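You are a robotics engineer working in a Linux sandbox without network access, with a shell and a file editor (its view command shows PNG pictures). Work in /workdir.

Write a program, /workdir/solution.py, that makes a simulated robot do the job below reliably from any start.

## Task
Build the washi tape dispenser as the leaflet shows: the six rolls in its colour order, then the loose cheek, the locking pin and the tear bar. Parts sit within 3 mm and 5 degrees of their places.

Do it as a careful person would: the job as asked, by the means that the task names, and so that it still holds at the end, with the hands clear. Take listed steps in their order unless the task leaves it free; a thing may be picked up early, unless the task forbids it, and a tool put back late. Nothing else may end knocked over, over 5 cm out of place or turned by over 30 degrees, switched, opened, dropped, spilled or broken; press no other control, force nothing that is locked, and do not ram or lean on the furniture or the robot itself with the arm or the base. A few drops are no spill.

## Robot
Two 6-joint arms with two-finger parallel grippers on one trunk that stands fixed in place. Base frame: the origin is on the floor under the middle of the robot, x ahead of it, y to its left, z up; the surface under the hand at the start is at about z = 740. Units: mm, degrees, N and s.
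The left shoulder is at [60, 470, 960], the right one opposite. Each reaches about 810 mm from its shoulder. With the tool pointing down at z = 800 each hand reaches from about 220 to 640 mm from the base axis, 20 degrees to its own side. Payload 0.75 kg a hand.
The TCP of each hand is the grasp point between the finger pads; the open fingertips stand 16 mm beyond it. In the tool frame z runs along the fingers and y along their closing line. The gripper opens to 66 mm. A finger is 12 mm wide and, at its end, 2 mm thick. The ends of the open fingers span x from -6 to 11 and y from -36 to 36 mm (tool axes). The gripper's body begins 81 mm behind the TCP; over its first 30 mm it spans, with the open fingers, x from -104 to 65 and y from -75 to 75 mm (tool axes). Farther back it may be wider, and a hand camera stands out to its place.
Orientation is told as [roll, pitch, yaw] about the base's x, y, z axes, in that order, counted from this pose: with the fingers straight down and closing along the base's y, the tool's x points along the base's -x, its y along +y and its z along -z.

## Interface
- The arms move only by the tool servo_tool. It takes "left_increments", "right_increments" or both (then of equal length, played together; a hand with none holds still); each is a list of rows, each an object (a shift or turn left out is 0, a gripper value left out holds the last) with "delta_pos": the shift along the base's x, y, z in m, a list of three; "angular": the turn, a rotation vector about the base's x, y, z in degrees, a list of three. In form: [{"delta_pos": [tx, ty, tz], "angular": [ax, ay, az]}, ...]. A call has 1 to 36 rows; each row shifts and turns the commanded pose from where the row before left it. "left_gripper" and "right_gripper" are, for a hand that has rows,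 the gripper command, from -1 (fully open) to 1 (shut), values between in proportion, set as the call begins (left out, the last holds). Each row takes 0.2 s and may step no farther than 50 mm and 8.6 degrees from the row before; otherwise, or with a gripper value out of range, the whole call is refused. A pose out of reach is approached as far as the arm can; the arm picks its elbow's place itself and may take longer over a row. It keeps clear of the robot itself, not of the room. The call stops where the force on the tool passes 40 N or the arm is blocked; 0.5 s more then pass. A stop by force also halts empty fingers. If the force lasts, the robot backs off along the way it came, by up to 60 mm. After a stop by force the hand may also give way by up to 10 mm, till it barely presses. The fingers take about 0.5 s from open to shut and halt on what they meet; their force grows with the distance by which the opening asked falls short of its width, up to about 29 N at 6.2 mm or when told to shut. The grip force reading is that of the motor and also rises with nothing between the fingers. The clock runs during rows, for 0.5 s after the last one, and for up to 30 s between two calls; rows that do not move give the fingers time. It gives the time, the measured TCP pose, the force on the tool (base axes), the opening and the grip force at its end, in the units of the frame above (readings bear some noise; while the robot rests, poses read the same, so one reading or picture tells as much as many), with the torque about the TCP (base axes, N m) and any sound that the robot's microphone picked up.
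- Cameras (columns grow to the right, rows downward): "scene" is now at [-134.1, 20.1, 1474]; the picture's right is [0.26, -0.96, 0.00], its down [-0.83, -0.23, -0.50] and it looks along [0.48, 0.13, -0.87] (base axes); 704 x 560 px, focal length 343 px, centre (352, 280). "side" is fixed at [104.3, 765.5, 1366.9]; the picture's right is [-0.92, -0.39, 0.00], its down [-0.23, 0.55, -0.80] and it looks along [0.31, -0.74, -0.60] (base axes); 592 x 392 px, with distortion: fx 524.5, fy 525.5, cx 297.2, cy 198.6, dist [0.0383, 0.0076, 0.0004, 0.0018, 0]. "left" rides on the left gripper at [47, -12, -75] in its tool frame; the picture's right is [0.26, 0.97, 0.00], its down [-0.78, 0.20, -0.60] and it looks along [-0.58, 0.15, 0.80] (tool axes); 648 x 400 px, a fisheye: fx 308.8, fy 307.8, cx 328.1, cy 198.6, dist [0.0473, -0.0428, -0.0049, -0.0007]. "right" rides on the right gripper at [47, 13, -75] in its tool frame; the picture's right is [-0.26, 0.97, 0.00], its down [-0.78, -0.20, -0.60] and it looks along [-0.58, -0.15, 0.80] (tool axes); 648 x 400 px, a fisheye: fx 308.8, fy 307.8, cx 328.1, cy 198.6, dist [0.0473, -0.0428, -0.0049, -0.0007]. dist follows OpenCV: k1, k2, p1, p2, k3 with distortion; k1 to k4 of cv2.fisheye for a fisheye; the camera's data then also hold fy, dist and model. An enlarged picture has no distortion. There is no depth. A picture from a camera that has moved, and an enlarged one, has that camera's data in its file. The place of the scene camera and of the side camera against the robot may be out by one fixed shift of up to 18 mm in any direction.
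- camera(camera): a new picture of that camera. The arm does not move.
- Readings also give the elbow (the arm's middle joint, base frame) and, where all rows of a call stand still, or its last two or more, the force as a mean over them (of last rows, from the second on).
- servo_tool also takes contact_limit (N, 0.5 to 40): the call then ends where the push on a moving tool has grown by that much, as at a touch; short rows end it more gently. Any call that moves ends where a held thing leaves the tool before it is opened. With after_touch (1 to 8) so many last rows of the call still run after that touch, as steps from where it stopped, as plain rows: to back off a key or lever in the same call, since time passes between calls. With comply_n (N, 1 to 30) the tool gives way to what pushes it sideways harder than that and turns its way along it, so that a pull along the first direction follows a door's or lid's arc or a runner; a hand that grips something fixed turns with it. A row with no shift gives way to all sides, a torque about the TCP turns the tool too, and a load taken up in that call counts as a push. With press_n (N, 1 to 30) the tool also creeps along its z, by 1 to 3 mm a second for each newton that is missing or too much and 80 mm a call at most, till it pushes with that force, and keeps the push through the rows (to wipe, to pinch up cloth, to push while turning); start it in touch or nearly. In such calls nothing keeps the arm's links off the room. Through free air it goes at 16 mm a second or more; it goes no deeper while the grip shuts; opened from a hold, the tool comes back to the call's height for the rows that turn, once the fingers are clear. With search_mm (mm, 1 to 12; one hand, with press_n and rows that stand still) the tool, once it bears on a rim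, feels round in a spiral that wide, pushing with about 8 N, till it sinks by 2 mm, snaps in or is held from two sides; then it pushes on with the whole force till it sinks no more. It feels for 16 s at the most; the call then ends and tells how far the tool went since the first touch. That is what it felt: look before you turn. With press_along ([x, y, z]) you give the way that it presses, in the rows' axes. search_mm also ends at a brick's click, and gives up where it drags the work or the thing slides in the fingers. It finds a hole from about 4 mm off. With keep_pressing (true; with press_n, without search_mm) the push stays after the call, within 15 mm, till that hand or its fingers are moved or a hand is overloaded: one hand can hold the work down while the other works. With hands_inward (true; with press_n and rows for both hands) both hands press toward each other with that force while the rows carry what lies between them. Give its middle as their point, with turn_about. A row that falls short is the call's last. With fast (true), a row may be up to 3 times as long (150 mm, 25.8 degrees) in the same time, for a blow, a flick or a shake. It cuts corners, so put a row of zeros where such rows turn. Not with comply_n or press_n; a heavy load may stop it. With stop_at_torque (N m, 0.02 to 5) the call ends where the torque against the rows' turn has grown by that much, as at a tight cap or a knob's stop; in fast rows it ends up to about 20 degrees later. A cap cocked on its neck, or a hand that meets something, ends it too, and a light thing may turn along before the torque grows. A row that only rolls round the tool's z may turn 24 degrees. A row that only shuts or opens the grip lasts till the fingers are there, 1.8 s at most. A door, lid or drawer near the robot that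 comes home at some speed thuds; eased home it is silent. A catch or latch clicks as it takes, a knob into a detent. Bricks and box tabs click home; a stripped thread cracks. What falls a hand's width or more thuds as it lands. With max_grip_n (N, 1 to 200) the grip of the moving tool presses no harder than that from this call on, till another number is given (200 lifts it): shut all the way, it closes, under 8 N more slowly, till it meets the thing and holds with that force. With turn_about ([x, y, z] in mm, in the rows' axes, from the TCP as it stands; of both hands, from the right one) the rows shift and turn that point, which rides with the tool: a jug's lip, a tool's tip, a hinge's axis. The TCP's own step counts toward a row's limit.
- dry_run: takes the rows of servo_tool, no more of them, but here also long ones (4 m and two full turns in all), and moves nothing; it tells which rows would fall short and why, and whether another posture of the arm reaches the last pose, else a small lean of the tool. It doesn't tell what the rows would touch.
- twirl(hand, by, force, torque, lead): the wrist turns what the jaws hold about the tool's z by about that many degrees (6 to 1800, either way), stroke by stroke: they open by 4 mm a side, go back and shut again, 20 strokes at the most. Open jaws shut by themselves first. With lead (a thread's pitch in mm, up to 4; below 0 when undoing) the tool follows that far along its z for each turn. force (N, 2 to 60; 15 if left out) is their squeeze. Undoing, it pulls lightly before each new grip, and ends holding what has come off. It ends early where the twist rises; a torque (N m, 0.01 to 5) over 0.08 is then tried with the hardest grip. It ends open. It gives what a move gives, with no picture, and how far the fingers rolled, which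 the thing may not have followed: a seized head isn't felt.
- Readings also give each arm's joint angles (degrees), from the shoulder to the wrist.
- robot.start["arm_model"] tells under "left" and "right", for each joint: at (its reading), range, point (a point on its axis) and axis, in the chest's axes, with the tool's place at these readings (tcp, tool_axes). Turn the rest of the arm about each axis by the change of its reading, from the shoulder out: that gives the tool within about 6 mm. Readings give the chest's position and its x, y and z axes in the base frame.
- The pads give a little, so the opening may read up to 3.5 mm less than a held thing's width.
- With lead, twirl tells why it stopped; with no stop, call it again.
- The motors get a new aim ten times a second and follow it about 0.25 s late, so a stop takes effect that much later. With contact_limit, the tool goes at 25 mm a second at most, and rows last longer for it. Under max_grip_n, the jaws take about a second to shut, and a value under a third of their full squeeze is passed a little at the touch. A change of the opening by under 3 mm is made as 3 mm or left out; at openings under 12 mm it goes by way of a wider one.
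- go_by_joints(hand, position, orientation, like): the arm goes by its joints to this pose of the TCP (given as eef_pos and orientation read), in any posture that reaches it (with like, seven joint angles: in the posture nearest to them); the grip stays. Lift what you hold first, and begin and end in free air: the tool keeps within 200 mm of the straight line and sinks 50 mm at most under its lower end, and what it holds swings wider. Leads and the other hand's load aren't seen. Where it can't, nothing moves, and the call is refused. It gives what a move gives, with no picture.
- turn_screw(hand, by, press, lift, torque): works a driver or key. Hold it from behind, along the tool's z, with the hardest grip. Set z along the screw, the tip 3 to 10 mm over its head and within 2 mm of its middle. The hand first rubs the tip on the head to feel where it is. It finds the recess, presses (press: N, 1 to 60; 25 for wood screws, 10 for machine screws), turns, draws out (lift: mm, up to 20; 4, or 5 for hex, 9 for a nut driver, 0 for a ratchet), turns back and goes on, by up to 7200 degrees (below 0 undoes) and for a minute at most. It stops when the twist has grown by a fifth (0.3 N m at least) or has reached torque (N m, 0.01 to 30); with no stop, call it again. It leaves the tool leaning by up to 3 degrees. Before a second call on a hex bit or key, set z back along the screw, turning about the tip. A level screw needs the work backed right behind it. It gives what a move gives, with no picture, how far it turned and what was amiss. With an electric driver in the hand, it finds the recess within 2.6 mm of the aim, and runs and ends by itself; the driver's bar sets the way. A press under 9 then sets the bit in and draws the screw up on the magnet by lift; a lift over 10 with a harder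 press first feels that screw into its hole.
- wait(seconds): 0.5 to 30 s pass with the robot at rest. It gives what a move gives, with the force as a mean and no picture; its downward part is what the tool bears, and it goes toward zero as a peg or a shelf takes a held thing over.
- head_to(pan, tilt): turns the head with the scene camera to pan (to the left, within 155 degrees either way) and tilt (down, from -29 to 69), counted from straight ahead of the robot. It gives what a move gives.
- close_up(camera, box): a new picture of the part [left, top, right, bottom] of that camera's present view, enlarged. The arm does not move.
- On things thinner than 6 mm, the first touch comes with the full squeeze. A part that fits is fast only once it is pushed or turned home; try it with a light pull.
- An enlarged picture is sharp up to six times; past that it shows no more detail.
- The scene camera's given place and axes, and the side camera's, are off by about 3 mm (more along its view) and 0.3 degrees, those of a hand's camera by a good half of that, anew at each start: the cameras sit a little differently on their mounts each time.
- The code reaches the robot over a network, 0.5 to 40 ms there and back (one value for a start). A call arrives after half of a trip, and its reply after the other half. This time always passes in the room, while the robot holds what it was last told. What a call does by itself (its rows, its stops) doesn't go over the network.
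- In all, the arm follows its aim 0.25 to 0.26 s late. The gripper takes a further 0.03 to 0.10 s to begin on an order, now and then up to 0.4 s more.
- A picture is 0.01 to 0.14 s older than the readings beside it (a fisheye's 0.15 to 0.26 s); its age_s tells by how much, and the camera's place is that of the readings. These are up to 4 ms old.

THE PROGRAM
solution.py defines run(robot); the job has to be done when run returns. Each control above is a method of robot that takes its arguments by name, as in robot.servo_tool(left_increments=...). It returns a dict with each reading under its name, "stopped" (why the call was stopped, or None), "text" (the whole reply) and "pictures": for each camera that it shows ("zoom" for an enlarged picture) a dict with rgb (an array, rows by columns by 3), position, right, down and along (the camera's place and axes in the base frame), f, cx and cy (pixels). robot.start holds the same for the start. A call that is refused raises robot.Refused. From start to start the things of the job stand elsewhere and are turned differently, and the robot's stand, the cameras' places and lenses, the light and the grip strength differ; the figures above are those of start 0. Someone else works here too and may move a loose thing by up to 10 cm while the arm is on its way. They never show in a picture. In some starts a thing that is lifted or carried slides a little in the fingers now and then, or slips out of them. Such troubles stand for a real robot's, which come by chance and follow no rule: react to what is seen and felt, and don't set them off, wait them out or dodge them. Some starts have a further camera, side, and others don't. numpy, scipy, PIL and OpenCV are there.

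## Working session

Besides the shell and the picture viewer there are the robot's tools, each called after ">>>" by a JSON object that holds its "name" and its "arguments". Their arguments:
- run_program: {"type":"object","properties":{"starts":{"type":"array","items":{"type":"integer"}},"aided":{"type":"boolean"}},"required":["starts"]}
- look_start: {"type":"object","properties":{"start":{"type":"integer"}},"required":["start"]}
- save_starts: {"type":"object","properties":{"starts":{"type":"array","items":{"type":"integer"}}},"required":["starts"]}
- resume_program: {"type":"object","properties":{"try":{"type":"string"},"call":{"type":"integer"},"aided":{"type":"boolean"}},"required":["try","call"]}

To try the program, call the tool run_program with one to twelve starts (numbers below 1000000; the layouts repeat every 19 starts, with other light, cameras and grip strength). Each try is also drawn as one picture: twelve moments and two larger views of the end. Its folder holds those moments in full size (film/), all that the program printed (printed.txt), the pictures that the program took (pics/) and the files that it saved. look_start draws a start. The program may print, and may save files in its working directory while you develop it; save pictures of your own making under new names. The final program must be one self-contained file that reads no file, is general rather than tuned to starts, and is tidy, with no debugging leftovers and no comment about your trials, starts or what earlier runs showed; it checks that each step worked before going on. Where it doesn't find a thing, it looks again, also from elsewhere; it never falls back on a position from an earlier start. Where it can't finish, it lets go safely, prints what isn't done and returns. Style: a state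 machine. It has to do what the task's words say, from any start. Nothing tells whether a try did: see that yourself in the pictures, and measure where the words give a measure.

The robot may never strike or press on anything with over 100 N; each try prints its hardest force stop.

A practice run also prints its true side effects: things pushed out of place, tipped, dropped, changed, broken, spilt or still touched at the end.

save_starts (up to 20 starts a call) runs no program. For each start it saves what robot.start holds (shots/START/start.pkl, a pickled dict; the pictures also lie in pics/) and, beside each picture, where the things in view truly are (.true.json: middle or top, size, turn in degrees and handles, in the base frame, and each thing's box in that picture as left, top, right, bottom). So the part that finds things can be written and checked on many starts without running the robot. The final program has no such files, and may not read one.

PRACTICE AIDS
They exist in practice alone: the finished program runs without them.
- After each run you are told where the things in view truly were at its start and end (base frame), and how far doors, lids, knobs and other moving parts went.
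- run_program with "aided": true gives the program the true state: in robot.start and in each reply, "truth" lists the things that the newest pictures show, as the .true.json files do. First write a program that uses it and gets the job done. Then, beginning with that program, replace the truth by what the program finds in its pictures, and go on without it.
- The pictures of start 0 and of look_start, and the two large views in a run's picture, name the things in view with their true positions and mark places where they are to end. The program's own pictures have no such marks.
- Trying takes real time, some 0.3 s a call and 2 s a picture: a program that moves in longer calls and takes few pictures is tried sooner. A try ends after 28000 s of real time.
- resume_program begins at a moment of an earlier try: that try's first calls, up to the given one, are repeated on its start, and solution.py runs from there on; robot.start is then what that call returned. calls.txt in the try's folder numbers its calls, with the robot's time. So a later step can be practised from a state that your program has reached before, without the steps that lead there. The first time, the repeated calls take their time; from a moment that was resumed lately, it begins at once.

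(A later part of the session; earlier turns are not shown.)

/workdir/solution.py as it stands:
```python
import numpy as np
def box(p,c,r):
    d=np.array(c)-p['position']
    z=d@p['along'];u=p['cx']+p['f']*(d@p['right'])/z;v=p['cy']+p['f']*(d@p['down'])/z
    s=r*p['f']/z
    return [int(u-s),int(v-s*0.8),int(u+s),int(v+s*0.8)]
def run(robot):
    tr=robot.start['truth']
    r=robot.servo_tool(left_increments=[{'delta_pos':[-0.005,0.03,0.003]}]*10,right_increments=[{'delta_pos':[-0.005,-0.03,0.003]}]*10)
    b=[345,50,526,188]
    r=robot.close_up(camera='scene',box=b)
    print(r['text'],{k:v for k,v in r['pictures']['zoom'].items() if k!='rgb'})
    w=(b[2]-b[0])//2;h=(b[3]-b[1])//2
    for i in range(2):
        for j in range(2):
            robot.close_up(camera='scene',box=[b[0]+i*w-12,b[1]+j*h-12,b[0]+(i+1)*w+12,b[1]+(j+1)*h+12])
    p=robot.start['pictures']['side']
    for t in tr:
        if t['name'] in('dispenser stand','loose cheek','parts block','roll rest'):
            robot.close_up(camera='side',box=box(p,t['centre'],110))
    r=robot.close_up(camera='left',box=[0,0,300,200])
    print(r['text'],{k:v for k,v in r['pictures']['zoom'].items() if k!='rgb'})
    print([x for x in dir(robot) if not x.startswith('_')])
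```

View /workdir/pics/a.png

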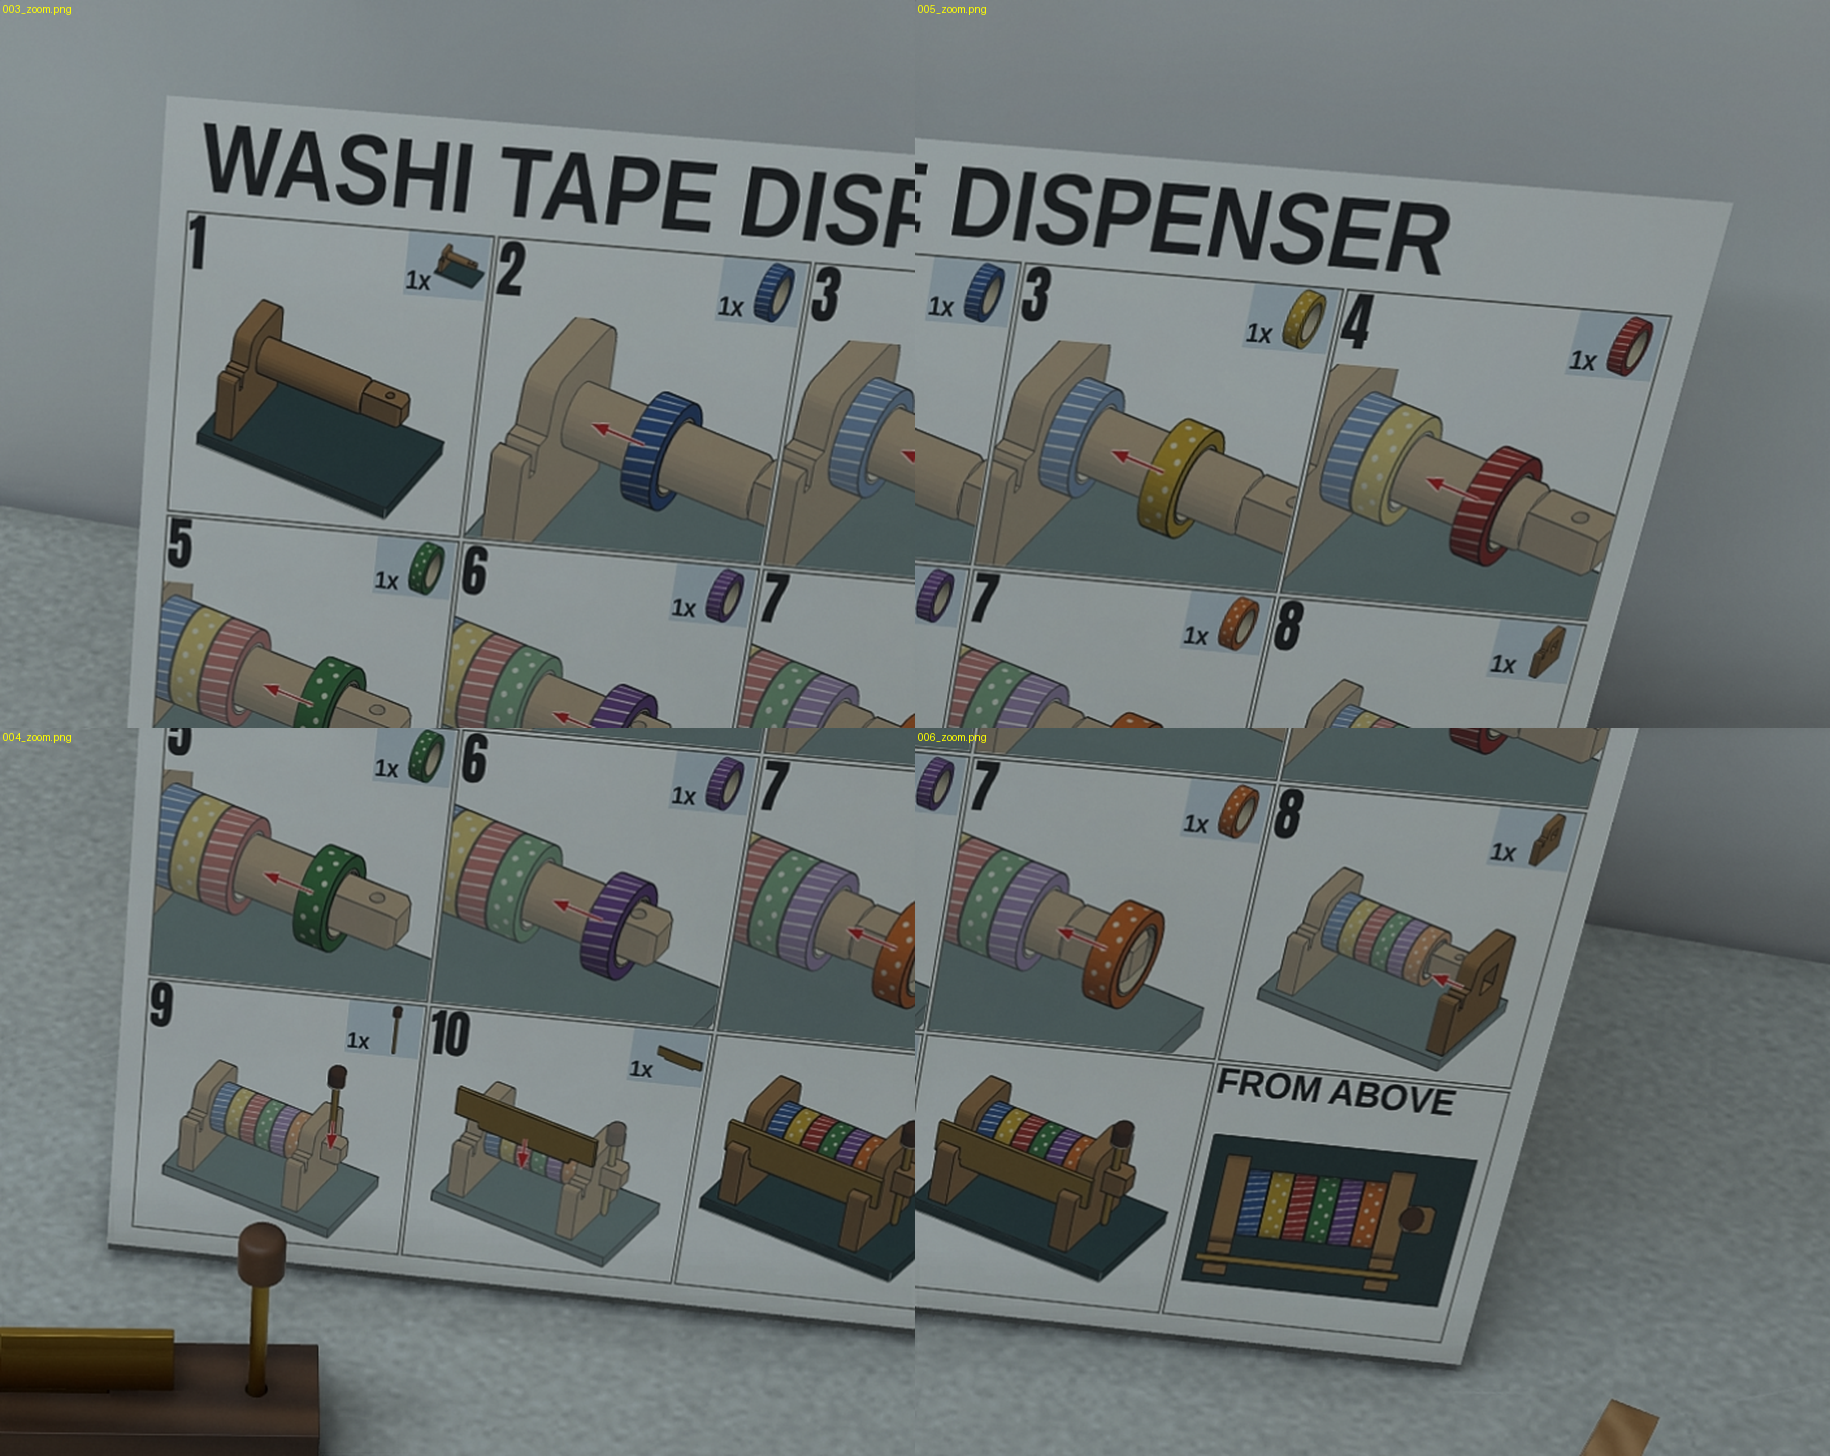

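View /workdir/pics/b.png

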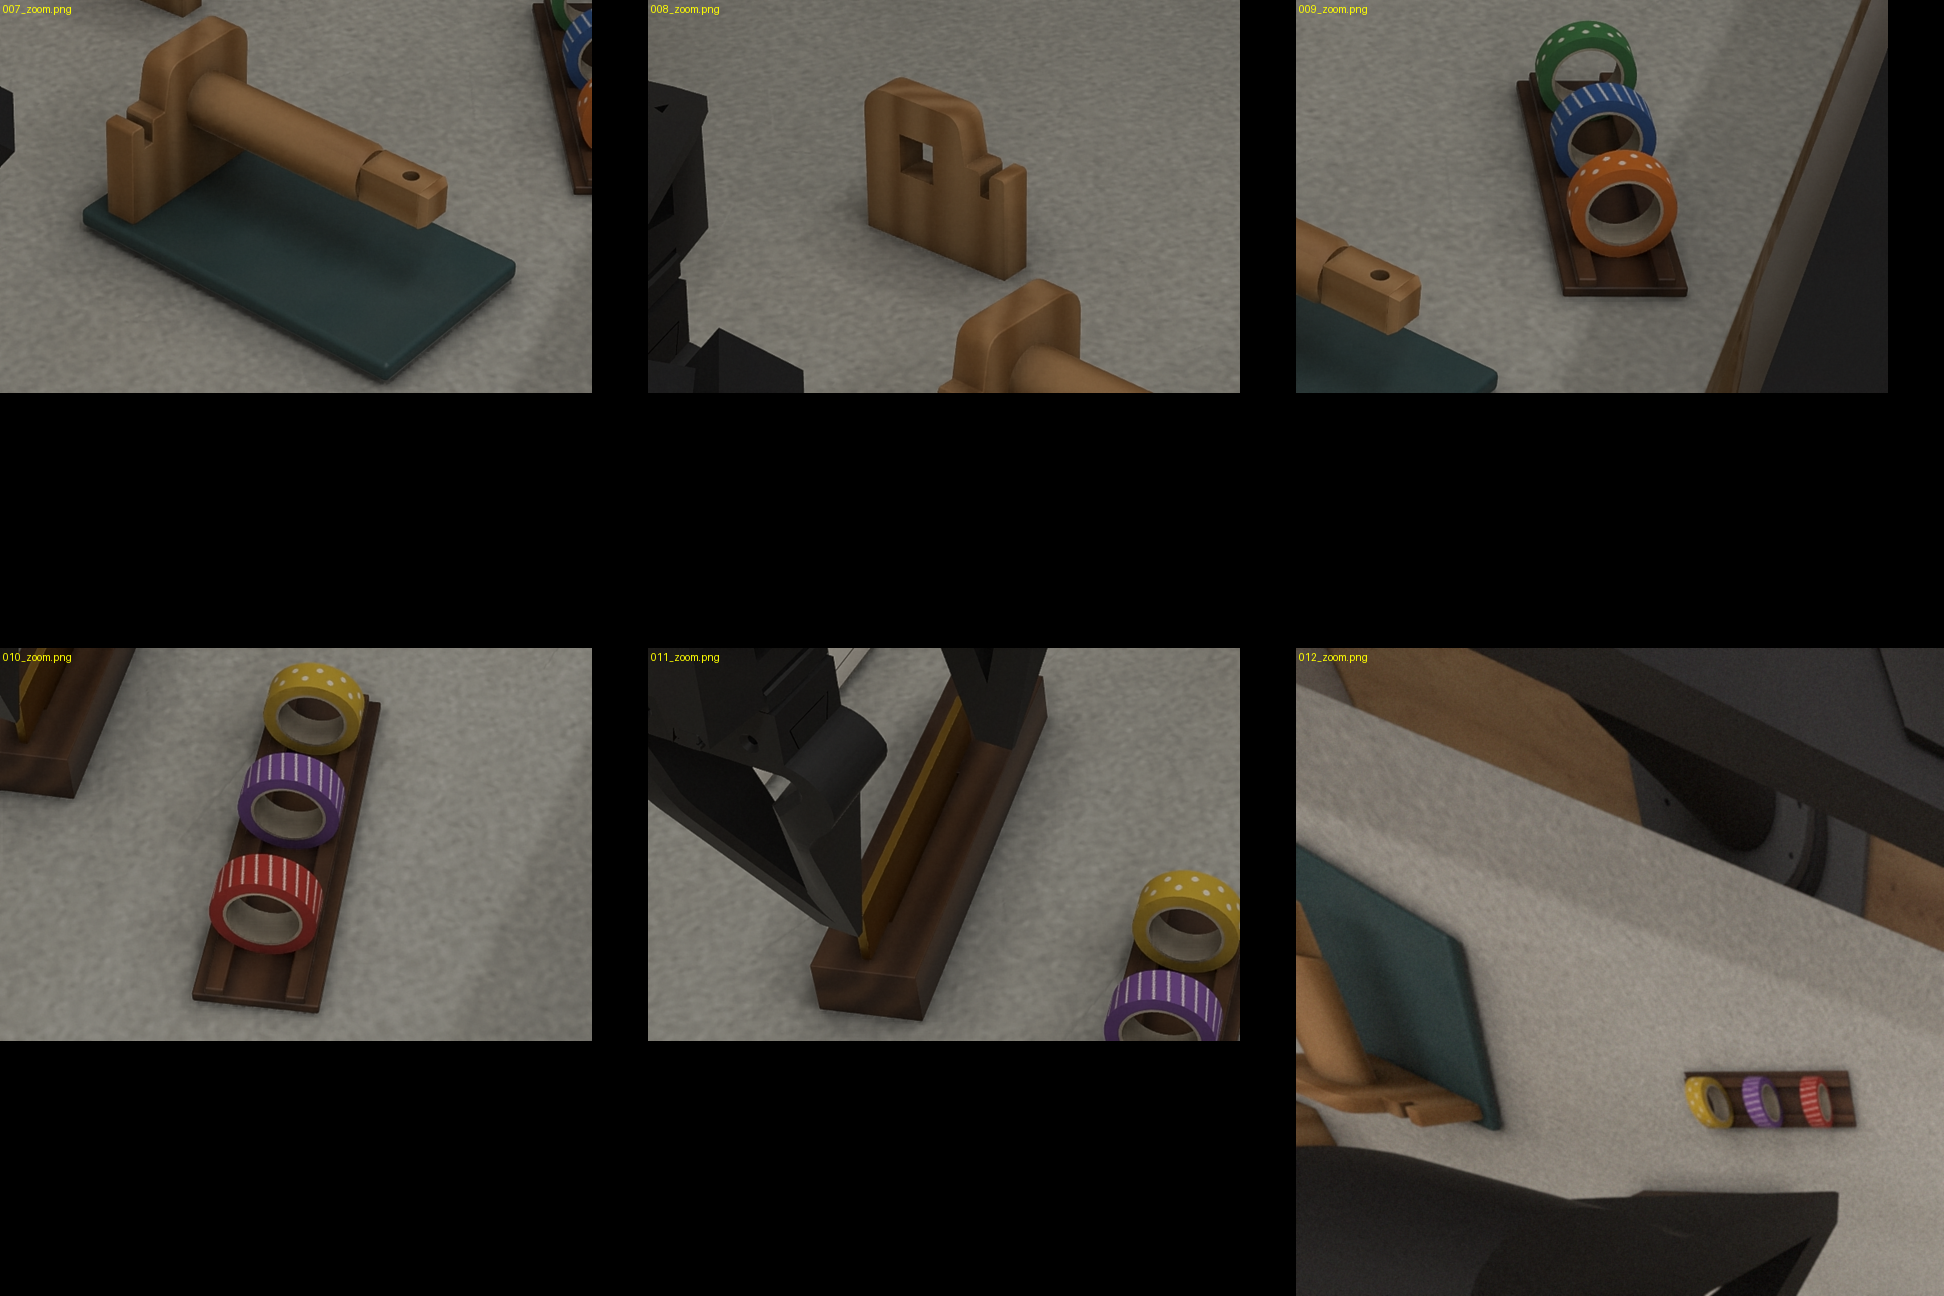

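```bash
cd /workdir; cat > lay.py <<'E'
import json,numpy as np
def layout(i):
    th={}
    for c in ['scene','side','left','right']:
        for t in json.load(open(f'/workdir/shots/{i}/pics/000_{c}.true.json'))['things']:
            th[(t['name'],tuple(t['centre']))]=t
    return [t for k,t in sorted(th.items())]
if __name__=='__main__':
  for i in range(19):
    L=layout(i)
    s=[t for t in L if t['name']=='dispenser stand'][0]
    a=np.radians(s['yaw']);d=np.array([np.cos(a),np.sin(a)]);c=np.array(s['centre'][:2])
    out=f'{i:2d} yaw {s["yaw"]:5.0f} '
    for nm,sh in(('L',(60,470)),('R',(60,-470))):
        sh=np.array(sh)
        out+=nm+' '+' '.join('%4.0f'%np.linalg.norm(c+d*k-sh) for k in(-55,0,100))+'  '
    for n,sh in (('loose cheek',(60,-470)),('locking pin',(60,470)),('tear bar',(60,470))):
        t=[t for t in L if t['name']==n][0]
        out+=' %s %4.0f'%(n[-5:],np.linalg.norm(np.array(t['centre'][:2])-sh))
    out+=' rolls '+' '.join('%4.0f'%min(np.linalg.norm(np.array(t['centre'][:2])-sh) for sh in((60,470),(60,-470))) for t in L if t['name']=='washi roll')
    print(out)
E
python3 lay.py; python3 -c "
import pickle,numpy as np
m=pickle.load(open('/workdir/shots/0/start.pkl','rb'))['arm_model']['left']
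p=np.array(m['point']+[m['tcp']]);print(np.linalg.norm(np.diff(p,axis=0),axis=1))"
cat > ex.py <<'E'
import numpy as np, pickle
from scipy.spatial.transform import Rotation as Rot
R0=np.diag([-1.,1,-1])
def rpy(o): return Rot.from_euler('xyz',o,degrees=True).as_matrix()@R0
class B:
    def __init__(s,robot):
        s.r=robot; s.last=robot.start; s.log=[]
    def pose(s,h): return np.array(s.last[h+'_eef_pos']),rpy(s.last[h+'_orientation'])
    def step(s,h,d,w=(0,0,0),n=None,still=0,grip=None,**k):
        d=np.array(d,float);w=np.array(w,float)
        if n is None: n=int(max(1,np.ceil(np.linalg.norm(d)/25),np.ceil(np.linalg.norm(w)/7)))
        rows=[{'delta_pos':list(d/n/1000),'angular':list(w/n)}]*n+[{'delta_pos':[0,0,0]}]*still
        a={h+'_increments':rows}
        if grip is not None: a[h+'_gripper']=grip
        s.last=s.r.servo_tool(**a,**k)
        if s.last['stopped']: print('STOP',s.last['stopped'])
        return s.last
    def go(s,h,p,R,it=2,**k):
        for i in range(it):
            p0,R0_=s.pose(h)
            s.step(h,np.array(p)-p0,Rot.from_matrix(R@R0_.T).as_rotvec(degrees=True),**k)
    def show(s,h,tag=''):
        r=s.last
        print(tag,r['t'],r[h+'_eef_pos'],r[h+'_orientation'],r[h+'_ft_force'],r[h+'_gripper_width'],r[h+'_grip_force'],r[h+'_joint angles'])
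E
cat ex.py > solution.py; cat >> solution.py <<'E'
def run(robot):
    b=B(robot);h='left'
    b.show(h)
    for i in range(3):
        b.step(h,[0,0,0]);b.show(h,'zero')
    b.step(h,[0,-60,-120]);b.show(h,'move 0,-60,-120')
    for i in range(3):
        b.step(h,[0,0,0]);b.show(h,'zero')
    for ax in range(3):
        for sg in (1,-1):
            for i in range(8):
                d=np.zeros(3);d[ax]=sg
                b.step(h,d);b.show(h,str(d))
    for ax in range(3):
        for sg in (1,-1):
            for i in range(4):
                d=np.zeros(3);d[ax]=sg*0.5
                b.step(h,[0,0,0],d);b.show(h,'rot'+str(d))
    print(b.last['text'])
E
```

```text
 0 yaw   162 L  624  580  505  R  579  560  539   cheek  557 g pin  560 r bar  493 rolls  386  357  335  308  343  383
 1 yaw   -93 L  428  467  546  R  698  648  558   cheek  543 g pin  387 r bar  389 rolls  196  353  237  408  283  462
 2 yaw   -81 L  566  610  692  R  711  674  614   cheek  698 g pin  471 r bar  374 rolls  363  402  446  577  562  552
 3 yaw   -48 L  536  590  689  R  569  555  544   cheek  428 g pin  444 r bar  386 rolls  268  237  303  217  351  401
 4 yaw    69 L  519  493  457  R  612  666  765   cheek  571 g pin  605 r bar  549 rolls  424  403  389  405  408  418
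 5 yaw   -15 L  549  595  682  R  632  652  699   cheek  641 g pin  603 r bar  578 rolls  311  360  360  390  425  408
 6 yaw   -44 L  478  532  632  R  638  625  613   cheek  511 g pin  430 r bar  402 rolls  317  281  252  326  308  298
 7 yaw    94 L  614  570  497  R  614  655  733   cheek  492 g pin  588 r bar  544 rolls  357  323  303  296  350  399
 8 yaw    10 L  556  586  647  R  624  664  741   cheek  439 g pin  519 r bar  482 rolls  255  304  355  317  350  387
 9 yaw   -66 L  529  582  680  R  627  598  556   cheek  563 g pin  535 r bar  535 rolls  394  382  376  316  352  393
10 yaw    94 L  656  611  536  R  593  631  706   cheek  496 g pin  524 r bar  494 rolls  371  335  305  330  368  410
11 yaw   -76 L  555  601  687  R  721  687  633   cheek  411 g pin  491 r bar  441 rolls  354  409  464  383  368  361
12 yaw    94 L  642  596  516  R  555  594  672   cheek  577 g pin  521 r bar  483 rolls  249  299  350  299  335  376
13 yaw   145 L  676  623  526  R  640  632  629   cheek  566 g pin  614 r bar  580 rolls  420  395  375  379  414  453
14 yaw   -19 L  574  623  715  R  665  684  728   cheek  722 g pin  433 r bar  334 rolls  413  464  517  589  596  607
15 yaw  -144 L  599  588  582  R  715  662  566   cheek  516 g pin  514 r bar  463 rolls  257  299  344  315  358  404
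16 yaw    63 L  705  684  657  R  592  643  738   cheek  520 g pin  477 r bar  418 rolls  399  363  331  368  394  424
17 yaw    82 L  564  524  459  R  563  613  706   cheek  558 g pin  415 r bar  395 rolls  336  385  184  436  225  270
18 yaw   109 L  642  589  495  R  554  583  644   cheek  508 g pin  548 r bar  479 rolls  249  294  342  340  366  397
[ 48.           0.         305.84827938 199.98914971 100.02494689
 104.70611252  95.00515775]
```

>>> {"name": "run_program", "arguments": {"starts": [0], "aided": true}}

```text
start 0: the program ran to its end; ended at 60 s after 79 calls; force stops 0; side effects: none; picture: runs/004_start0/film.png
truly, at the start (base frame, mm): dispenser stand middle [383.0, -12.0, 782.0], turned 162.0 degrees; washi roll middle [288.0, -195.0, 767.0], turned -67.0 degrees; washi roll middle [380.0, 260.0, 767.0], turned -74.0 degrees; washi roll middle [350.0, 366.0, 767.0], turned -74.0 degrees; washi roll middle [309.0, -246.0, 767.0], turned -67.0 degrees; washi roll middle [365.0, 313.0, 767.0], turned -74.0 degrees; washi roll middle [267.0, -144.0, 767.0], turned -67.0 degrees; loose cheek middle [549.0, -203.0, 776.0], turned -105.0 degrees; locking pin middle [532.0, 168.0, 790.0], turned -76.0 degrees; tear bar middle [507.0, 263.0, 776.0], turned -76.0 degrees; roll rest middle [288.0, -195.0, 745.0], turned -67.0 degrees; roll rest middle [365.0, 313.0, 745.0], turned -74.0 degrees; parts block middle [513.0, 241.0, 753.0], turned -76.0 degrees; leaflet middle [729.0, 47.0, 873.0], turned -83.0 degrees
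truly, at the end (base frame, mm): dispenser stand middle [383.0, -12.0, 782.0], turned 162.0 degrees; washi roll middle [288.0, -195.0, 767.0], turned -67.0 degrees; washi roll middle [380.0, 260.0, 767.0], turned -74.0 degrees; washi roll middle [350.0, 366.0, 767.0], turned -74.0 degrees; washi roll middle [309.0, -246.0, 767.0], turned -67.0 degrees; washi roll middle [365.0, 313.0, 767.0], turned -74.0 degrees; washi roll middle [267.0, -144.0, 767.0], turned -67.0 degrees; loose cheek middle [549.0, -203.0, 776.0], turned -105.0 degrees; locking pin middle [532.0, 168.0, 790.0], turned -76.0 degrees; tear bar middle [507.0, 263.0, 776.0], turned -76.0 degrees; parts block middle [513.0, 241.0, 753.0], turned -76.0 degrees; roll rest middle [365.0, 313.0, 745.0], turned -74.0 degrees; roll rest middle [288.0, -195.0, 745.0], turned -67.0 degrees; leaflet middle [729.0, 47.0, 873.0], turned -83.0 degrees
0 0.1 [47.0, 25.0, 0.0, 85.0, 0.7, 71.5, 46.7]
rot[0.  0.5 0. ] 51.2 [369.3, 133.4, 905.0] [0.4, 1.9, -0.1] [-3.4, 4.4, -0.4] 66.0 0.1 [46.9, 25.0, 0.0, 84.9, 1.2, 71.7, 46.4]
rot[ 0.  -0.5  0. ] 51.9 [369.9, 134.1, 905.1] [0.4, 2.0, -0.1] [-0.8, 0.5, 0.5] 66.0 0.1 [46.8, 25.0, 0.0, 84.9, 1.3, 71.8, 46.2]
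rot[ 0.  -0.5  0. ] 52.7 [370.9, 134.4, 905.2] [0.5, 1.7, -0.1] [-0.3, 1.1, 0.6] 66.0 0.1 [46.8, 25.0, 0.0, 84.9, 1.0, 71.7, 46.3]
rot[ 0.  -0.5  0. ] 53.4 [371.5, 133.8, 902.2] [0.5, 0.9, -0.1] [2.8, -2.6, 0.7] 66.0 0.1 [47.0, 25.0, 0.0, 85.4, 0.4, 70.6, 46.8]
rot[ 0.  -0.5  0. ] 54.2 [371.4, 134.0, 901.8] [0.5, 0.9, -0.1] [2.0, -1.6, 1.6] 66.0 0.0 [47.0, 25.0, 0.0, 85.5, 0.4, 70.5, 46.8]
rot[0.  0.  0.5] 54.9 [371.8, 134.4, 901.8] [0.7, 0.7, 0.5] [1.9, -1.2, 0.3] 66.0 0.0 [47.1, 25.0, 0.0, 85.6, 0.0, 70.5, 47.5]
rot[0.  0.  0.5] 55.6 [371.4, 134.1, 900.8] [0.7, 0.5, 1.0] [3.1, -3.4, 0.8] 66.0 0.1 [47.2, 25.0, 0.0, 85.8, 0.0, 70.2, 48.2]
rot[0.  0.  0.5] 56.4 [371.0, 133.9, 900.7] [0.6, 0.6, 1.3] [1.9, -1.3, 0.8] 66.0 0.1 [47.2, 25.0, 0.0, 85.8, 0.1, 70.1, 48.5]
rot[0.  0.  0.5] 57.1 [371.1, 133.9, 900.7] [0.8, 0.4, 1.9] [-0.9, 0.3, -1.3] 66.0 0.0 [47.3, 25.0, 0.0, 85.8, -0.2, 70.1, 49.3]
rot[ 0.   0.  -0.5] 57.9 [370.6, 133.5, 900.9] [0.7, 0.5, 1.5] [0.5, 0.1, -1.0] 66.0 0.2 [47.3, 25.0, 0.0, 85.8, -0.1, 70.1, 48.8]
rot[ 0.   0.  -0.5] 58.6 [370.4, 133.3, 900.9] [0.7, 0.6, 1.0] [-0.2, -0.3, -0.7] 66.0 0.1 [47.3, 25.0, 0.0, 85.8, 0.0, 70.1, 48.3]
rot[ 0.   0.  -0.5] 59.4 [370.1, 133.8, 900.2] [0.8, 0.6, 0.8] [2.6, -3.1, 1.0] 66.0 0.1 [47.3, 24.9, 0.0, 86.0, -0.1, 70.1, 48.1]
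rot[ 0.   0.  -0.5] 60.1 [370.1, 133.7, 900.2] [0.7, 0.6, 0.3] [0.5, -0.8, -0.2] 66.0 0.0 [47.3, 24.9, 0.0, 85.9, 0.1, 70.1, 47.5]
t: 60.1
left_eef_pos: [370.1, 133.7, 900.2]
left_orientation: [0.7, 0.6, 0.3]
left_ft_force: [0.5, -0.8, -0.2]
left_torque: [0.0, 0.01, 0.03]
left_gripper_width: 66.0
left_grip_force: 0.0
left_joint angles: [47.3, 24.9, 0.0, 85.9, 0.1, 70.1, 47.5]
left_elbow: [182.0, 337.0, 1207.1]
right_eef_pos: [328.3, -133.5, 1015.3]
right_orientation: [-0.6, 0.3, 0.0]
right_ft_force: [0.1, 1.2, -0.6]
right_torque: [-0.01, -0.04, 0.01]
right_gripper_width: 66.0
right_grip_force: 0.0
right_joint angles: [51.5, 14.7, 0.0, 79.2, -0.1, 86.9, 51.5]
right_elbow: [142.9, -365.1, 1235.0]
left joints allow a turn about the tool's z of: [220.0, -120.0]
chest position: [0.0, -0.0, 960.0]
chest axes: [[1.0, 0.0, 0.0], [0.0, 1.0, 0.0], [0.0, 0.0, 1.0]]
head pan, tilt: [15.3, 60.0]
```

```bash
cd /workdir; cat runs/004_start0/printed.txt | head -82
```

```text
 0.0 [372.1, 191.8, 1024.1] [0.4, 0.4, 0.0] [0.2, -0.2, -0.2] 66.0 0.1 [41.7, 12.0, 0.0, 81.3, 0.0, 87.3, 41.7]
zero 0.8 [372.1, 191.8, 1024.1] [0.4, 0.4, 0.0] [1.5, 0.8, -1.0] 66.0 0.0 [41.7, 12.0, 0.0, 81.3, 0.0, 87.3, 41.7]
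zero 1.6 [372.1, 191.9, 1024.0] [0.4, 0.4, 0.0] [-0.1, -0.2, 0.0] 66.0 0.0 [41.7, 12.0, 0.0, 81.3, 0.0, 87.3, 41.7]
zero 2.3 [372.1, 191.9, 1024.0] [0.4, 0.4, 0.0] [0.0, -1.1, 0.4] 66.0 0.0 [41.7, 12.0, 0.0, 81.3, 0.0, 87.3, 41.7]
move 0,-60,-120 4.0 [372.2, 133.3, 910.4] [0.2, 0.1, 0.0] [-0.4, 0.8, 0.8] 66.0 0.0 [47.2, 24.1, 0.0, 85.3, 0.0, 70.9, 47.1]
zero 4.8 [372.3, 133.3, 909.4] [0.2, 0.1, 0.0] [-1.3, 1.1, 1.1] 66.0 0.1 [47.2, 24.2, 0.0, 85.3, 0.0, 70.8, 47.1]
zero 5.5 [372.3, 133.2, 909.3] [0.2, 0.1, 0.0] [-1.4, 1.3, 0.9] 66.0 0.0 [47.2, 24.2, 0.0, 85.3, 0.0, 70.8, 47.1]
zero 6.4 [372.3, 133.1, 909.1] [0.2, 0.1, 0.0] [-1.1, 1.7, 0.3] 66.0 0.0 [47.2, 24.2, 0.0, 85.3, 0.0, 70.8, 47.1]
[1. 0. 0.] 7.1 [372.2, 133.1, 909.0] [0.2, 0.1, -0.1] [-1.6, 1.5, 1.3] 66.0 0.1 [47.2, 24.3, 0.0, 85.3, 0.0, 70.8, 47.1]
[1. 0. 0.] 7.9 [372.2, 133.0, 908.6] [0.3, 0.2, -0.1] [-2.3, 0.7, 1.7] 66.0 0.0 [47.2, 24.3, 0.0, 85.3, 0.0, 70.7, 47.1]
[1. 0. 0.] 8.6 [372.5, 133.5, 907.6] [0.3, 0.2, 0.0] [-4.3, 3.1, 0.7] 66.0 0.1 [47.2, 24.5, 0.0, 85.2, 0.0, 70.7, 47.1]
[1. 0. 0.] 9.3 [372.7, 133.4, 907.6] [0.3, 0.2, 0.0] [-4.0, 3.5, -0.5] 66.0 0.0 [47.1, 24.5, 0.0, 85.2, 0.0, 70.7, 47.1]
[1. 0. 0.] 10.1 [373.7, 134.0, 906.4] [0.4, 0.3, 0.0] [-3.3, 3.5, 0.3] 66.0 0.1 [47.0, 24.7, 0.0, 85.1, 0.0, 70.7, 46.9]
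[1. 0. 0.] 10.8 [374.5, 133.4, 906.2] [0.4, 0.3, 0.0] [-5.0, 3.3, 0.2] 66.0 0.0 [47.0, 24.8, 0.0, 84.9, 0.0, 70.7, 46.9]
[1. 0. 0.] 11.6 [375.5, 134.3, 905.9] [0.4, 0.3, -0.1] [-3.6, 3.5, 1.3] 66.0 0.1 [46.8, 24.9, 0.0, 84.9, 0.0, 70.7, 46.7]
[1. 0. 0.] 12.3 [377.1, 133.5, 906.6] [0.2, 0.2, -0.1] [-4.1, 4.1, -1.0] 66.0 0.0 [46.7, 25.0, 0.0, 84.6, 0.0, 70.8, 46.6]
[-1.  0.  0.] 13.1 [377.2, 133.5, 906.6] [0.2, 0.2, -0.1] [-1.5, 0.9, 1.0] 66.0 0.1 [46.7, 25.0, 0.0, 84.5, 0.0, 70.8, 46.6]
[-1.  0.  0.] 13.8 [377.1, 133.5, 906.4] [0.2, 0.2, -0.1] [0.2, 0.0, 1.0] 66.0 0.0 [46.7, 25.0, 0.0, 84.6, 0.0, 70.7, 46.6]
[-1.  0.  0.] 14.6 [376.7, 133.3, 906.3] [0.2, 0.2, -0.1] [1.3, -1.1, 0.8] 66.0 0.0 [46.8, 25.0, 0.0, 84.6, 0.0, 70.7, 46.7]
[-1.  0.  0.] 15.3 [376.0, 132.8, 906.2] [0.3, 0.2, -0.1] [0.3, -0.7, 0.3] 66.0 0.1 [46.9, 25.0, 0.0, 84.6, 0.0, 70.7, 46.7]
[-1.  0.  0.] 16.1 [375.3, 133.5, 905.2] [0.4, 0.3, -0.1] [1.2, -0.7, 1.5] 66.0 0.0 [46.9, 25.0, 0.0, 84.8, 0.0, 70.7, 46.8]
[-1.  0.  0.] 16.8 [374.2, 133.6, 904.8] [0.5, 0.4, 0.0] [1.5, -2.0, 0.9] 66.0 0.1 [47.0, 25.0, 0.0, 85.0, 0.0, 70.7, 46.9]
[-1.  0.  0.] 17.6 [373.5, 133.6, 903.9] [0.6, 0.5, 0.0] [3.2, -2.4, 0.9] 66.0 0.0 [47.0, 25.0, 0.0, 85.1, 0.0, 70.7, 47.0]
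[-1.  0.  0.] 18.3 [372.3, 133.8, 902.8] [0.7, 0.6, 0.0] [2.3, -1.8, 1.5] 66.0 0.1 [47.1, 25.0, 0.0, 85.3, 0.0, 70.6, 47.0]
[0. 1. 0.] 19.0 [372.0, 134.1, 902.4] [0.7, 0.6, 0.0] [2.8, -2.0, 1.0] 66.0 0.1 [47.1, 25.0, 0.0, 85.4, 0.0, 70.6, 47.0]
[0. 1. 0.] 19.8 [371.4, 134.6, 901.4] [0.8, 0.7, 0.0] [3.1, -2.5, 0.7] 66.0 0.1 [47.1, 25.0, 0.0, 85.6, 0.0, 70.5, 47.0]
[0. 1. 0.] 20.5 [370.5, 136.0, 899.3] [1.0, 0.9, 0.0] [3.4, -3.3, 1.0] 66.0 0.0 [47.1, 25.0, 0.0, 86.1, 0.0, 70.4, 47.0]
[0. 1. 0.] 21.3 [370.3, 136.3, 899.1] [1.0, 0.9, 0.0] [2.9, -3.9, 0.9] 66.0 0.0 [47.1, 25.0, 0.0, 86.1, 0.0, 70.3, 47.0]
[0. 1. 0.] 22.0 [369.5, 137.7, 897.4] [1.2, 1.1, 0.0] [3.0, -3.8, 0.1] 66.0 0.1 [47.0, 25.0, 0.0, 86.5, 0.0, 70.2, 47.0]
[0. 1. 0.] 22.8 [370.0, 138.2, 897.0] [1.1, 1.0, 0.0] [3.1, -3.4, -0.1] 66.0 0.0 [46.9, 24.9, 0.0, 86.6, 0.0, 70.0, 46.9]
[0. 1. 0.] 23.5 [369.6, 139.7, 895.7] [1.3, 1.2, 0.0] [4.0, -3.9, 1.1] 66.0 0.0 [46.9, 24.9, 0.0, 86.9, 0.0, 70.0, 46.8]
[0. 1. 0.] 24.2 [370.0, 140.2, 895.6] [1.3, 1.2, 0.0] [4.3, -2.8, -0.5] 66.0 0.1 [46.8, 24.9, 0.0, 87.0, 0.0, 69.9, 46.7]
[ 0. -1.  0.] 25.0 [370.0, 140.3, 895.6] [1.3, 1.2, 0.0] [2.9, -3.1, -1.0] 66.0 0.1 [46.8, 24.9, 0.0, 87.0, 0.0, 69.9, 46.7]
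[ 0. -1.  0.] 25.7 [370.0, 140.3, 895.7] [1.3, 1.2, 0.0] [2.1, -1.6, -0.9] 66.0 0.0 [46.8, 24.9, 0.0, 87.0, 0.0, 69.9, 46.7]
[ 0. -1.  0.] 26.5 [370.1, 140.2, 895.9] [1.3, 1.2, 0.0] [0.3, 0.6, -1.5] 66.0 0.1 [46.8, 24.9, 0.0, 87.0, 0.0, 69.9, 46.7]
[ 0. -1.  0.] 27.2 [370.0, 139.9, 896.0] [1.2, 1.1, -0.1] [1.1, -0.4, -1.4] 66.0 0.1 [46.8, 24.8, 0.0, 87.0, 0.0, 69.9, 46.7]
[ 0. -1.  0.] 28.0 [369.5, 139.2, 896.5] [1.2, 1.1, -0.1] [-1.7, 1.1, -1.6] 66.0 0.0 [46.9, 24.8, 0.0, 86.9, 0.0, 69.9, 46.8]
[ 0. -1.  0.] 28.7 [370.1, 137.3, 898.1] [1.0, 0.9, 0.0] [-1.7, 1.8, -1.5] 66.0 0.1 [47.0, 24.8, 0.0, 86.6, 0.0, 69.9, 46.9]
[ 0. -1.  0.] 29.5 [370.3, 135.9, 899.5] [0.8, 0.7, 0.0] [-2.5, 2.7, -0.7] 66.0 0.1 [47.1, 24.8, 0.0, 86.3, 0.0, 70.0, 47.0]
[ 0. -1.  0.] 30.2 [370.4, 135.5, 900.0] [0.8, 0.7, 0.0] [-2.8, 3.3, -1.6] 66.0 0.1 [47.1, 24.8, 0.0, 86.2, 0.0, 70.1, 47.1]
[0. 0. 1.] 31.0 [370.9, 134.6, 901.8] [0.7, 0.6, 0.0] [-3.0, 2.2, -1.4] 66.0 0.0 [47.2, 24.8, 0.0, 85.8, 0.0, 70.3, 47.1]
[0. 0. 1.] 31.7 [370.9, 134.6, 902.0] [0.7, 0.7, 0.0] [-1.8, 2.8, -1.6] 66.0 0.1 [47.2, 24.8, 0.0, 85.8, 0.0, 70.4, 47.1]
[0. 0. 1.] 32.5 [370.6, 134.8, 902.2] [0.8, 0.7, 0.0] [-1.3, 2.1, -0.1] 66.0 0.1 [47.2, 24.8, 0.0, 85.7, 0.0, 70.6, 47.1]
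[0. 0. 1.] 33.2 [370.4, 135.1, 902.3] [0.9, 0.8, 0.0] [-0.5, 2.8, -1.6] 66.0 0.1 [47.2, 24.8, 0.0, 85.7, 0.0, 70.7, 47.1]
[0. 0. 1.] 33.9 [370.7, 134.7, 903.5] [0.9, 0.8, 0.0] [-1.2, 2.4, -0.5] 66.0 0.2 [47.2, 24.8, 0.0, 85.4, 0.0, 71.0, 47.1]
[0. 0. 1.] 34.7 [370.5, 134.9, 903.8] [1.0, 0.9, 0.0] [-1.1, 2.6, -1.7] 66.0 0.1 [47.2, 24.8, 0.0, 85.4, 0.0, 71.1, 47.1]
[0. 0. 1.] 35.4 [370.6, 134.7, 904.0] [1.0, 0.9, 0.0] [-1.6, 1.4, -1.1] 66.0 0.0 [47.2, 24.8, 0.0, 85.4, 0.0, 71.1, 47.1]
[0. 0. 1.] 36.2 [370.3, 135.1, 904.4] [1.1, 1.0, 0.0] [-1.7, 2.0, -0.7] 66.0 0.0 [47.2, 24.8, 0.0, 85.3, 0.0, 71.3, 47.1]
[ 0.  0. -1.] 36.9 [370.3, 135.0, 904.6] [1.0, 0.9, 0.0] [-0.6, 0.0, -0.6] 66.0 0.0 [47.2, 24.8, 0.0, 85.3, 0.0, 71.3, 47.1]
[ 0.  0. -1.] 37.7 [370.4, 134.9, 904.8] [1.0, 0.9, 0.0] [-0.2, 0.8, -1.3] 66.0 0.0 [47.2, 24.8, 0.0, 85.3, 0.0, 71.3, 47.1]
[ 0.  0. -1.] 38.4 [370.4, 134.9, 904.9] [1.0, 0.9, 0.0] [0.4, -0.2, -0.4] 66.0 0.0 [47.2, 24.8, 0.0, 85.3, 0.0, 71.3, 47.1]
[ 0.  0. -1.] 39.1 [370.5, 134.7, 905.1] [1.0, 0.9, 0.0] [1.1, -0.6, -0.3] 66.0 0.1 [47.2, 24.8, 0.0, 85.3, 0.0, 71.3, 47.1]
[ 0.  0. -1.] 39.9 [370.7, 134.4, 905.1] [0.9, 0.8, 0.0] [1.9, -1.2, 0.2] 66.0 0.1 [47.2, 24.8, 0.0, 85.3, 0.0, 71.2, 47.1]
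[ 0.  0. -1.] 40.6 [371.4, 133.5, 905.1] [0.6, 0.6, 0.0] [1.5, -2.6, 0.5] 66.0 0.1 [47.2, 24.8, 0.0, 85.3, 0.0, 70.8, 47.1]
[ 0.  0. -1.] 41.4 [371.5, 133.4, 904.7] [0.6, 0.5, 0.0] [3.0, -1.9, 1.1] 66.0 0.0 [47.2, 24.8, 0.0, 85.4, 0.0, 70.7, 47.1]
[ 0.  0. -1.] 42.1 [371.6, 133.7, 903.4] [0.6, 0.5, 0.0] [1.8, -2.6, 1.0] 66.0 0.1 [47.2, 24.8, 0.0, 85.6, 0.0, 70.4, 47.1]
rot[0.5 0.  0. ] 42.9 [371.8, 134.1, 903.3] [0.9, 0.2, 0.0] [-1.4, 1.0, -0.5] 66.0 0.1 [47.4, 24.8, 0.0, 85.6, -0.5, 70.5, 47.5]
rot[0.5 0.  0. ] 43.6 [370.4, 135.1, 903.5] [1.3, 0.4, 0.1] [-2.0, 2.3, -1.4] 66.0 0.1 [47.4, 24.8, 0.0, 85.6, -0.6, 70.9, 47.7]
rot[0.5 0.  0. ] 44.4 [370.5, 133.9, 904.9] [1.6, 0.0, 0.1] [-2.8, 3.5, -0.7] 66.0 0.1 [47.7, 24.8, 0.0, 85.3, -1.1, 71.1, 48.2]
rot[0.5 0.  0. ] 45.1 [370.3, 134.3, 906.5] [2.2, 0.0, 0.1] [-3.0, 4.5, -1.2] 66.0 0.1 [47.9, 24.9, 0.0, 84.7, -1.5, 72.0, 48.4]
rot[-0.5  0.   0. ] 45.9 [370.5, 134.1, 906.4] [2.2, 0.0, 0.1] [-0.7, 1.2, 1.4] 66.0 0.0 [47.9, 25.0, 0.0, 84.7, -1.5, 72.0, 48.4]
rot[-0.5  0.   0. ] 46.6 [370.9, 133.5, 906.2] [1.6, 0.2, 0.1] [0.4, -1.0, 0.7] 66.0 0.0 [47.6, 25.0, 0.0, 84.7, -0.9, 71.7, 48.0]
rot[-0.5  0.   0. ] 47.4 [370.9, 132.8, 904.0] [1.3, 0.1, 0.1] [2.3, -3.0, 1.2] 66.0 0.0 [47.6, 25.0, 0.0, 85.1, -0.8, 71.0, 47.9]
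rot[-0.5  0.   0. ] 48.1 [370.7, 132.5, 903.6] [0.9, 0.5, 0.1] [2.0, -2.4, 1.1] 66.0 0.0 [47.4, 25.0, 0.0, 85.2, -0.2, 70.8, 47.5]
rot[0.  0.5 0. ] 48.9 [370.5, 133.5, 902.2] [0.5, 0.9, 0.0] [0.2, 0.3, -0.3] 66.0 0.0 [47.2, 25.0, 0.0, 85.5, 0.3, 70.5, 47.0]
rot[0.  0.5 0. ] 49.7 [370.0, 134.1, 902.8] [0.8, 1.1, 0.0] [-3.5, 2.8, -0.9] 66.0 0.0 [47.2, 25.0, 0.0, 85.4, 0.3, 71.0, 47.0]
rot[0.  0.5 0. ] 50.4 [370.2, 134.2, 904.3] [0.7, 1.5, 0.0] [-3.7, 2.8, -1.8] 66.0 0.1 [47.0, 25.0, 0.0, 85.0, 0.7, 71.5, 46.7]
rot[0.  0.5 0. ] 51.2 [369.3, 133.4, 905.0] [0.4, 1.9, -0.1] [-3.4, 4.4, -0.4] 66.0 0.1 [46.9, 25.0, 0.0, 84.9, 1.2, 71.7, 46.4]
rot[ 0.  -0.5  0. ] 51.9 [369.9, 134.1, 905.1] [0.4, 2.0, -0.1] [-0.8, 0.5, 0.5] 66.0 0.1 [46.8, 25.0, 0.0, 84.9, 1.3, 71.8, 46.2]
rot[ 0.  -0.5  0. ] 52.7 [370.9, 134.4, 905.2] [0.5, 1.7, -0.1] [-0.3, 1.1, 0.6] 66.0 0.1 [46.8, 25.0, 0.0, 84.9, 1.0, 71.7, 46.3]
rot[ 0.  -0.5  0. ] 53.4 [371.5, 133.8, 902.2] [0.5, 0.9, -0.1] [2.8, -2.6, 0.7] 66.0 0.1 [47.0, 25.0, 0.0, 85.4, 0.4, 70.6, 46.8]
rot[ 0.  -0.5  0. ] 54.2 [371.4, 134.0, 901.8] [0.5, 0.9, -0.1] [2.0, -1.6, 1.6] 66.0 0.0 [47.0, 25.0, 0.0, 85.5, 0.4, 70.5, 46.8]
rot[0.  0.  0.5] 54.9 [371.8, 134.4, 901.8] [0.7, 0.7, 0.5] [1.9, -1.2, 0.3] 66.0 0.0 [47.1, 25.0, 0.0, 85.6, 0.0, 70.5, 47.5]
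rot[0.  0.  0.5] 55.6 [371.4, 134.1, 900.8] [0.7, 0.5, 1.0] [3.1, -3.4, 0.8] 66.0 0.1 [47.2, 25.0, 0.0, 85.8, 0.0, 70.2, 48.2]
rot[0.  0.  0.5] 56.4 [371.0, 133.9, 900.7] [0.6, 0.6, 1.3] [1.9, -1.3, 0.8] 66.0 0.1 [47.2, 25.0, 0.0, 85.8, 0.1, 70.1, 48.5]
rot[0.  0.  0.5] 57.1 [371.1, 133.9, 900.7] [0.8, 0.4, 1.9] [-0.9, 0.3, -1.3] 66.0 0.0 [47.3, 25.0, 0.0, 85.8, -0.2, 70.1, 49.3]
rot[ 0.   0.  -0.5] 57.9 [370.6, 133.5, 900.9] [0.7, 0.5, 1.5] [0.5, 0.1, -1.0] 66.0 0.2 [47.3, 25.0, 0.0, 85.8, -0.1, 70.1, 48.8]
rot[ 0.   0.  -0.5] 58.6 [370.4, 133.3, 900.9] [0.7, 0.6, 1.0] [-0.2, -0.3, -0.7] 66.0 0.1 [47.3, 25.0, 0.0, 85.8, 0.0, 70.1, 48.3]
rot[ 0.   0.  -0.5] 59.4 [370.1, 133.8, 900.2] [0.8, 0.6, 0.8] [2.6, -3.1, 1.0] 66.0 0.1 [47.3, 24.9, 0.0, 86.0, -0.1, 70.1, 48.1]
rot[ 0.   0.  -0.5] 60.1 [370.1, 133.7, 900.2] [0.7, 0.6, 0.3] [0.5, -0.8, -0.2] 66.0 0.0 [47.3, 24.9, 0.0, 85.9, 0.1, 70.1, 47.5]
t: 60.1
left_eef_pos: [370.1, 133.7, 900.2]
```

```bash
cd /workdir; cat >> ex.py <<'E'
def unit(v): v=np.array(v,float); return v/np.linalg.norm(v)
def Rz(a): return Rot.from_euler('z',a,degrees=True).as_matrix()
def Ry(a): return Rot.from_euler('y',a,degrees=True).as_matrix()
def Rx(a): return Rot.from_euler('x',a,degrees=True).as_matrix()
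CAM={'left':(np.array([47,-12,-75.]),unit([-0.58,0.15,0.8])),'right':(np.array([47,13,-75.]),unit([-0.58,-0.15,0.8]))}
class C(B):
    def __init__(s,robot):
        B.__init__(s,robot); s.cmd={h:s.pose(h) for h in('left','right')}
    def to(s,h,p,R,**k):
        p0,R0_=s.cmd[h]
        s.step(h,np.array(p)-p0,Rot.from_matrix(R@R0_.T).as_rotvec(degrees=True),**k)
        s.cmd[h]=(np.array(p,float),R)
    def shot(s,cam,box):
        r=s.r.close_up(camera=cam,box=box);z=r['pictures']['zoom']
        print('  zoom',cam,box,z['rgb'].shape,z['f'],z['cx'],z['cy'],z['along'])
        return z
def zbox(p,c,r):
    d=np.array(c)-p['position']
    z=d@p['along'];u=p['cx']+p['f']*(d@p['right'])/z;v=p['cy']+p['f']*(d@p['down'])/z
    s=r*p['f']/z
    return [int(u-s),int(v-s*0.8),int(u+s),int(v+s*0.8)]
E
cat ex.py > solution.py; cat >> solution.py <<'E'
def run(robot):
    b=C(robot);h='left'
    b.to('right',[300,-400,1000],R0)
    b.to(h,[350,200,950],R0)
    for bx in ([174,50,474,350],[0,0,648,400],[224,0,424,200],[224,0,424,100],[274,100,374,300],[300,170,356,226]):
        b.shot(h,bx)
    b.r.camera(camera='left')
    # finger shape seen by the scene camera
    sc=robot.start['pictures']['scene']
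    for yaw in (0,90):
        b.to(h,[300,150,950],Rz(yaw)@Ry(0)@R0); b.show(h)
        b.shot('scene',zbox(sc,[300,150,1000],130))
    b.to(h,[300,150,950],Rz(90)@Rx(-45)@R0); b.show(h)
    b.shot('scene',zbox(sc,[290,150,990],130))
    b.to(h,[300,150,950],Ry(-45)@R0,grip=0.3,still=3); b.show(h)
    b.shot('scene',zbox(sc,[270,150,990],130))
    b.to(h,[300,150,950],R0,grip=-1)
    # grip the axle
    c=np.array([383,-12,802.]);R=Rz(162)
    p=c+R@[-10,12,0]
    b.to(h,p+[0,0,90],Rz(-18)@R0);b.show(h)
    b.r.camera(camera='left')
    b.shot(h,[174,0,474,300])
    b.to(h,p+[0,0,8],Rz(-18)@R0,n=10);b.show(h)
    b.r.camera(camera='left')
    b.step(h,[0,0,0],still=5,grip=1);b.show(h,'grip')
    b.r.camera(camera='left')
    b.shot('scene',zbox(sc,p,130))
    for i in range(4):
        b.to(h,b.cmd[h][0]+[-8,20,0],Rz(12)@b.cmd[h][1],n=5,still=3);b.show(h,'drag')
    for i in range(6):
        b.to(h,b.cmd[h][0]+[0,0,8],b.cmd[h][1],n=2,still=3);b.show(h,'lift')
    b.shot('scene',zbox(sc,b.cmd[h][0],130))
    print([t for t in b.r.camera(camera='scene')['truth'] if 'stand' in t['name']])
    b.to(h,b.cmd[h][0]+[0,0,-48],b.cmd[h][1],n=10,still=3);b.show(h,'down')
    b.step(h,[0,0,0],still=3,grip=-1)
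    b.to(h,b.cmd[h][0]+[0,0,120],b.cmd[h][1])
E
```

```text
(no output)
```

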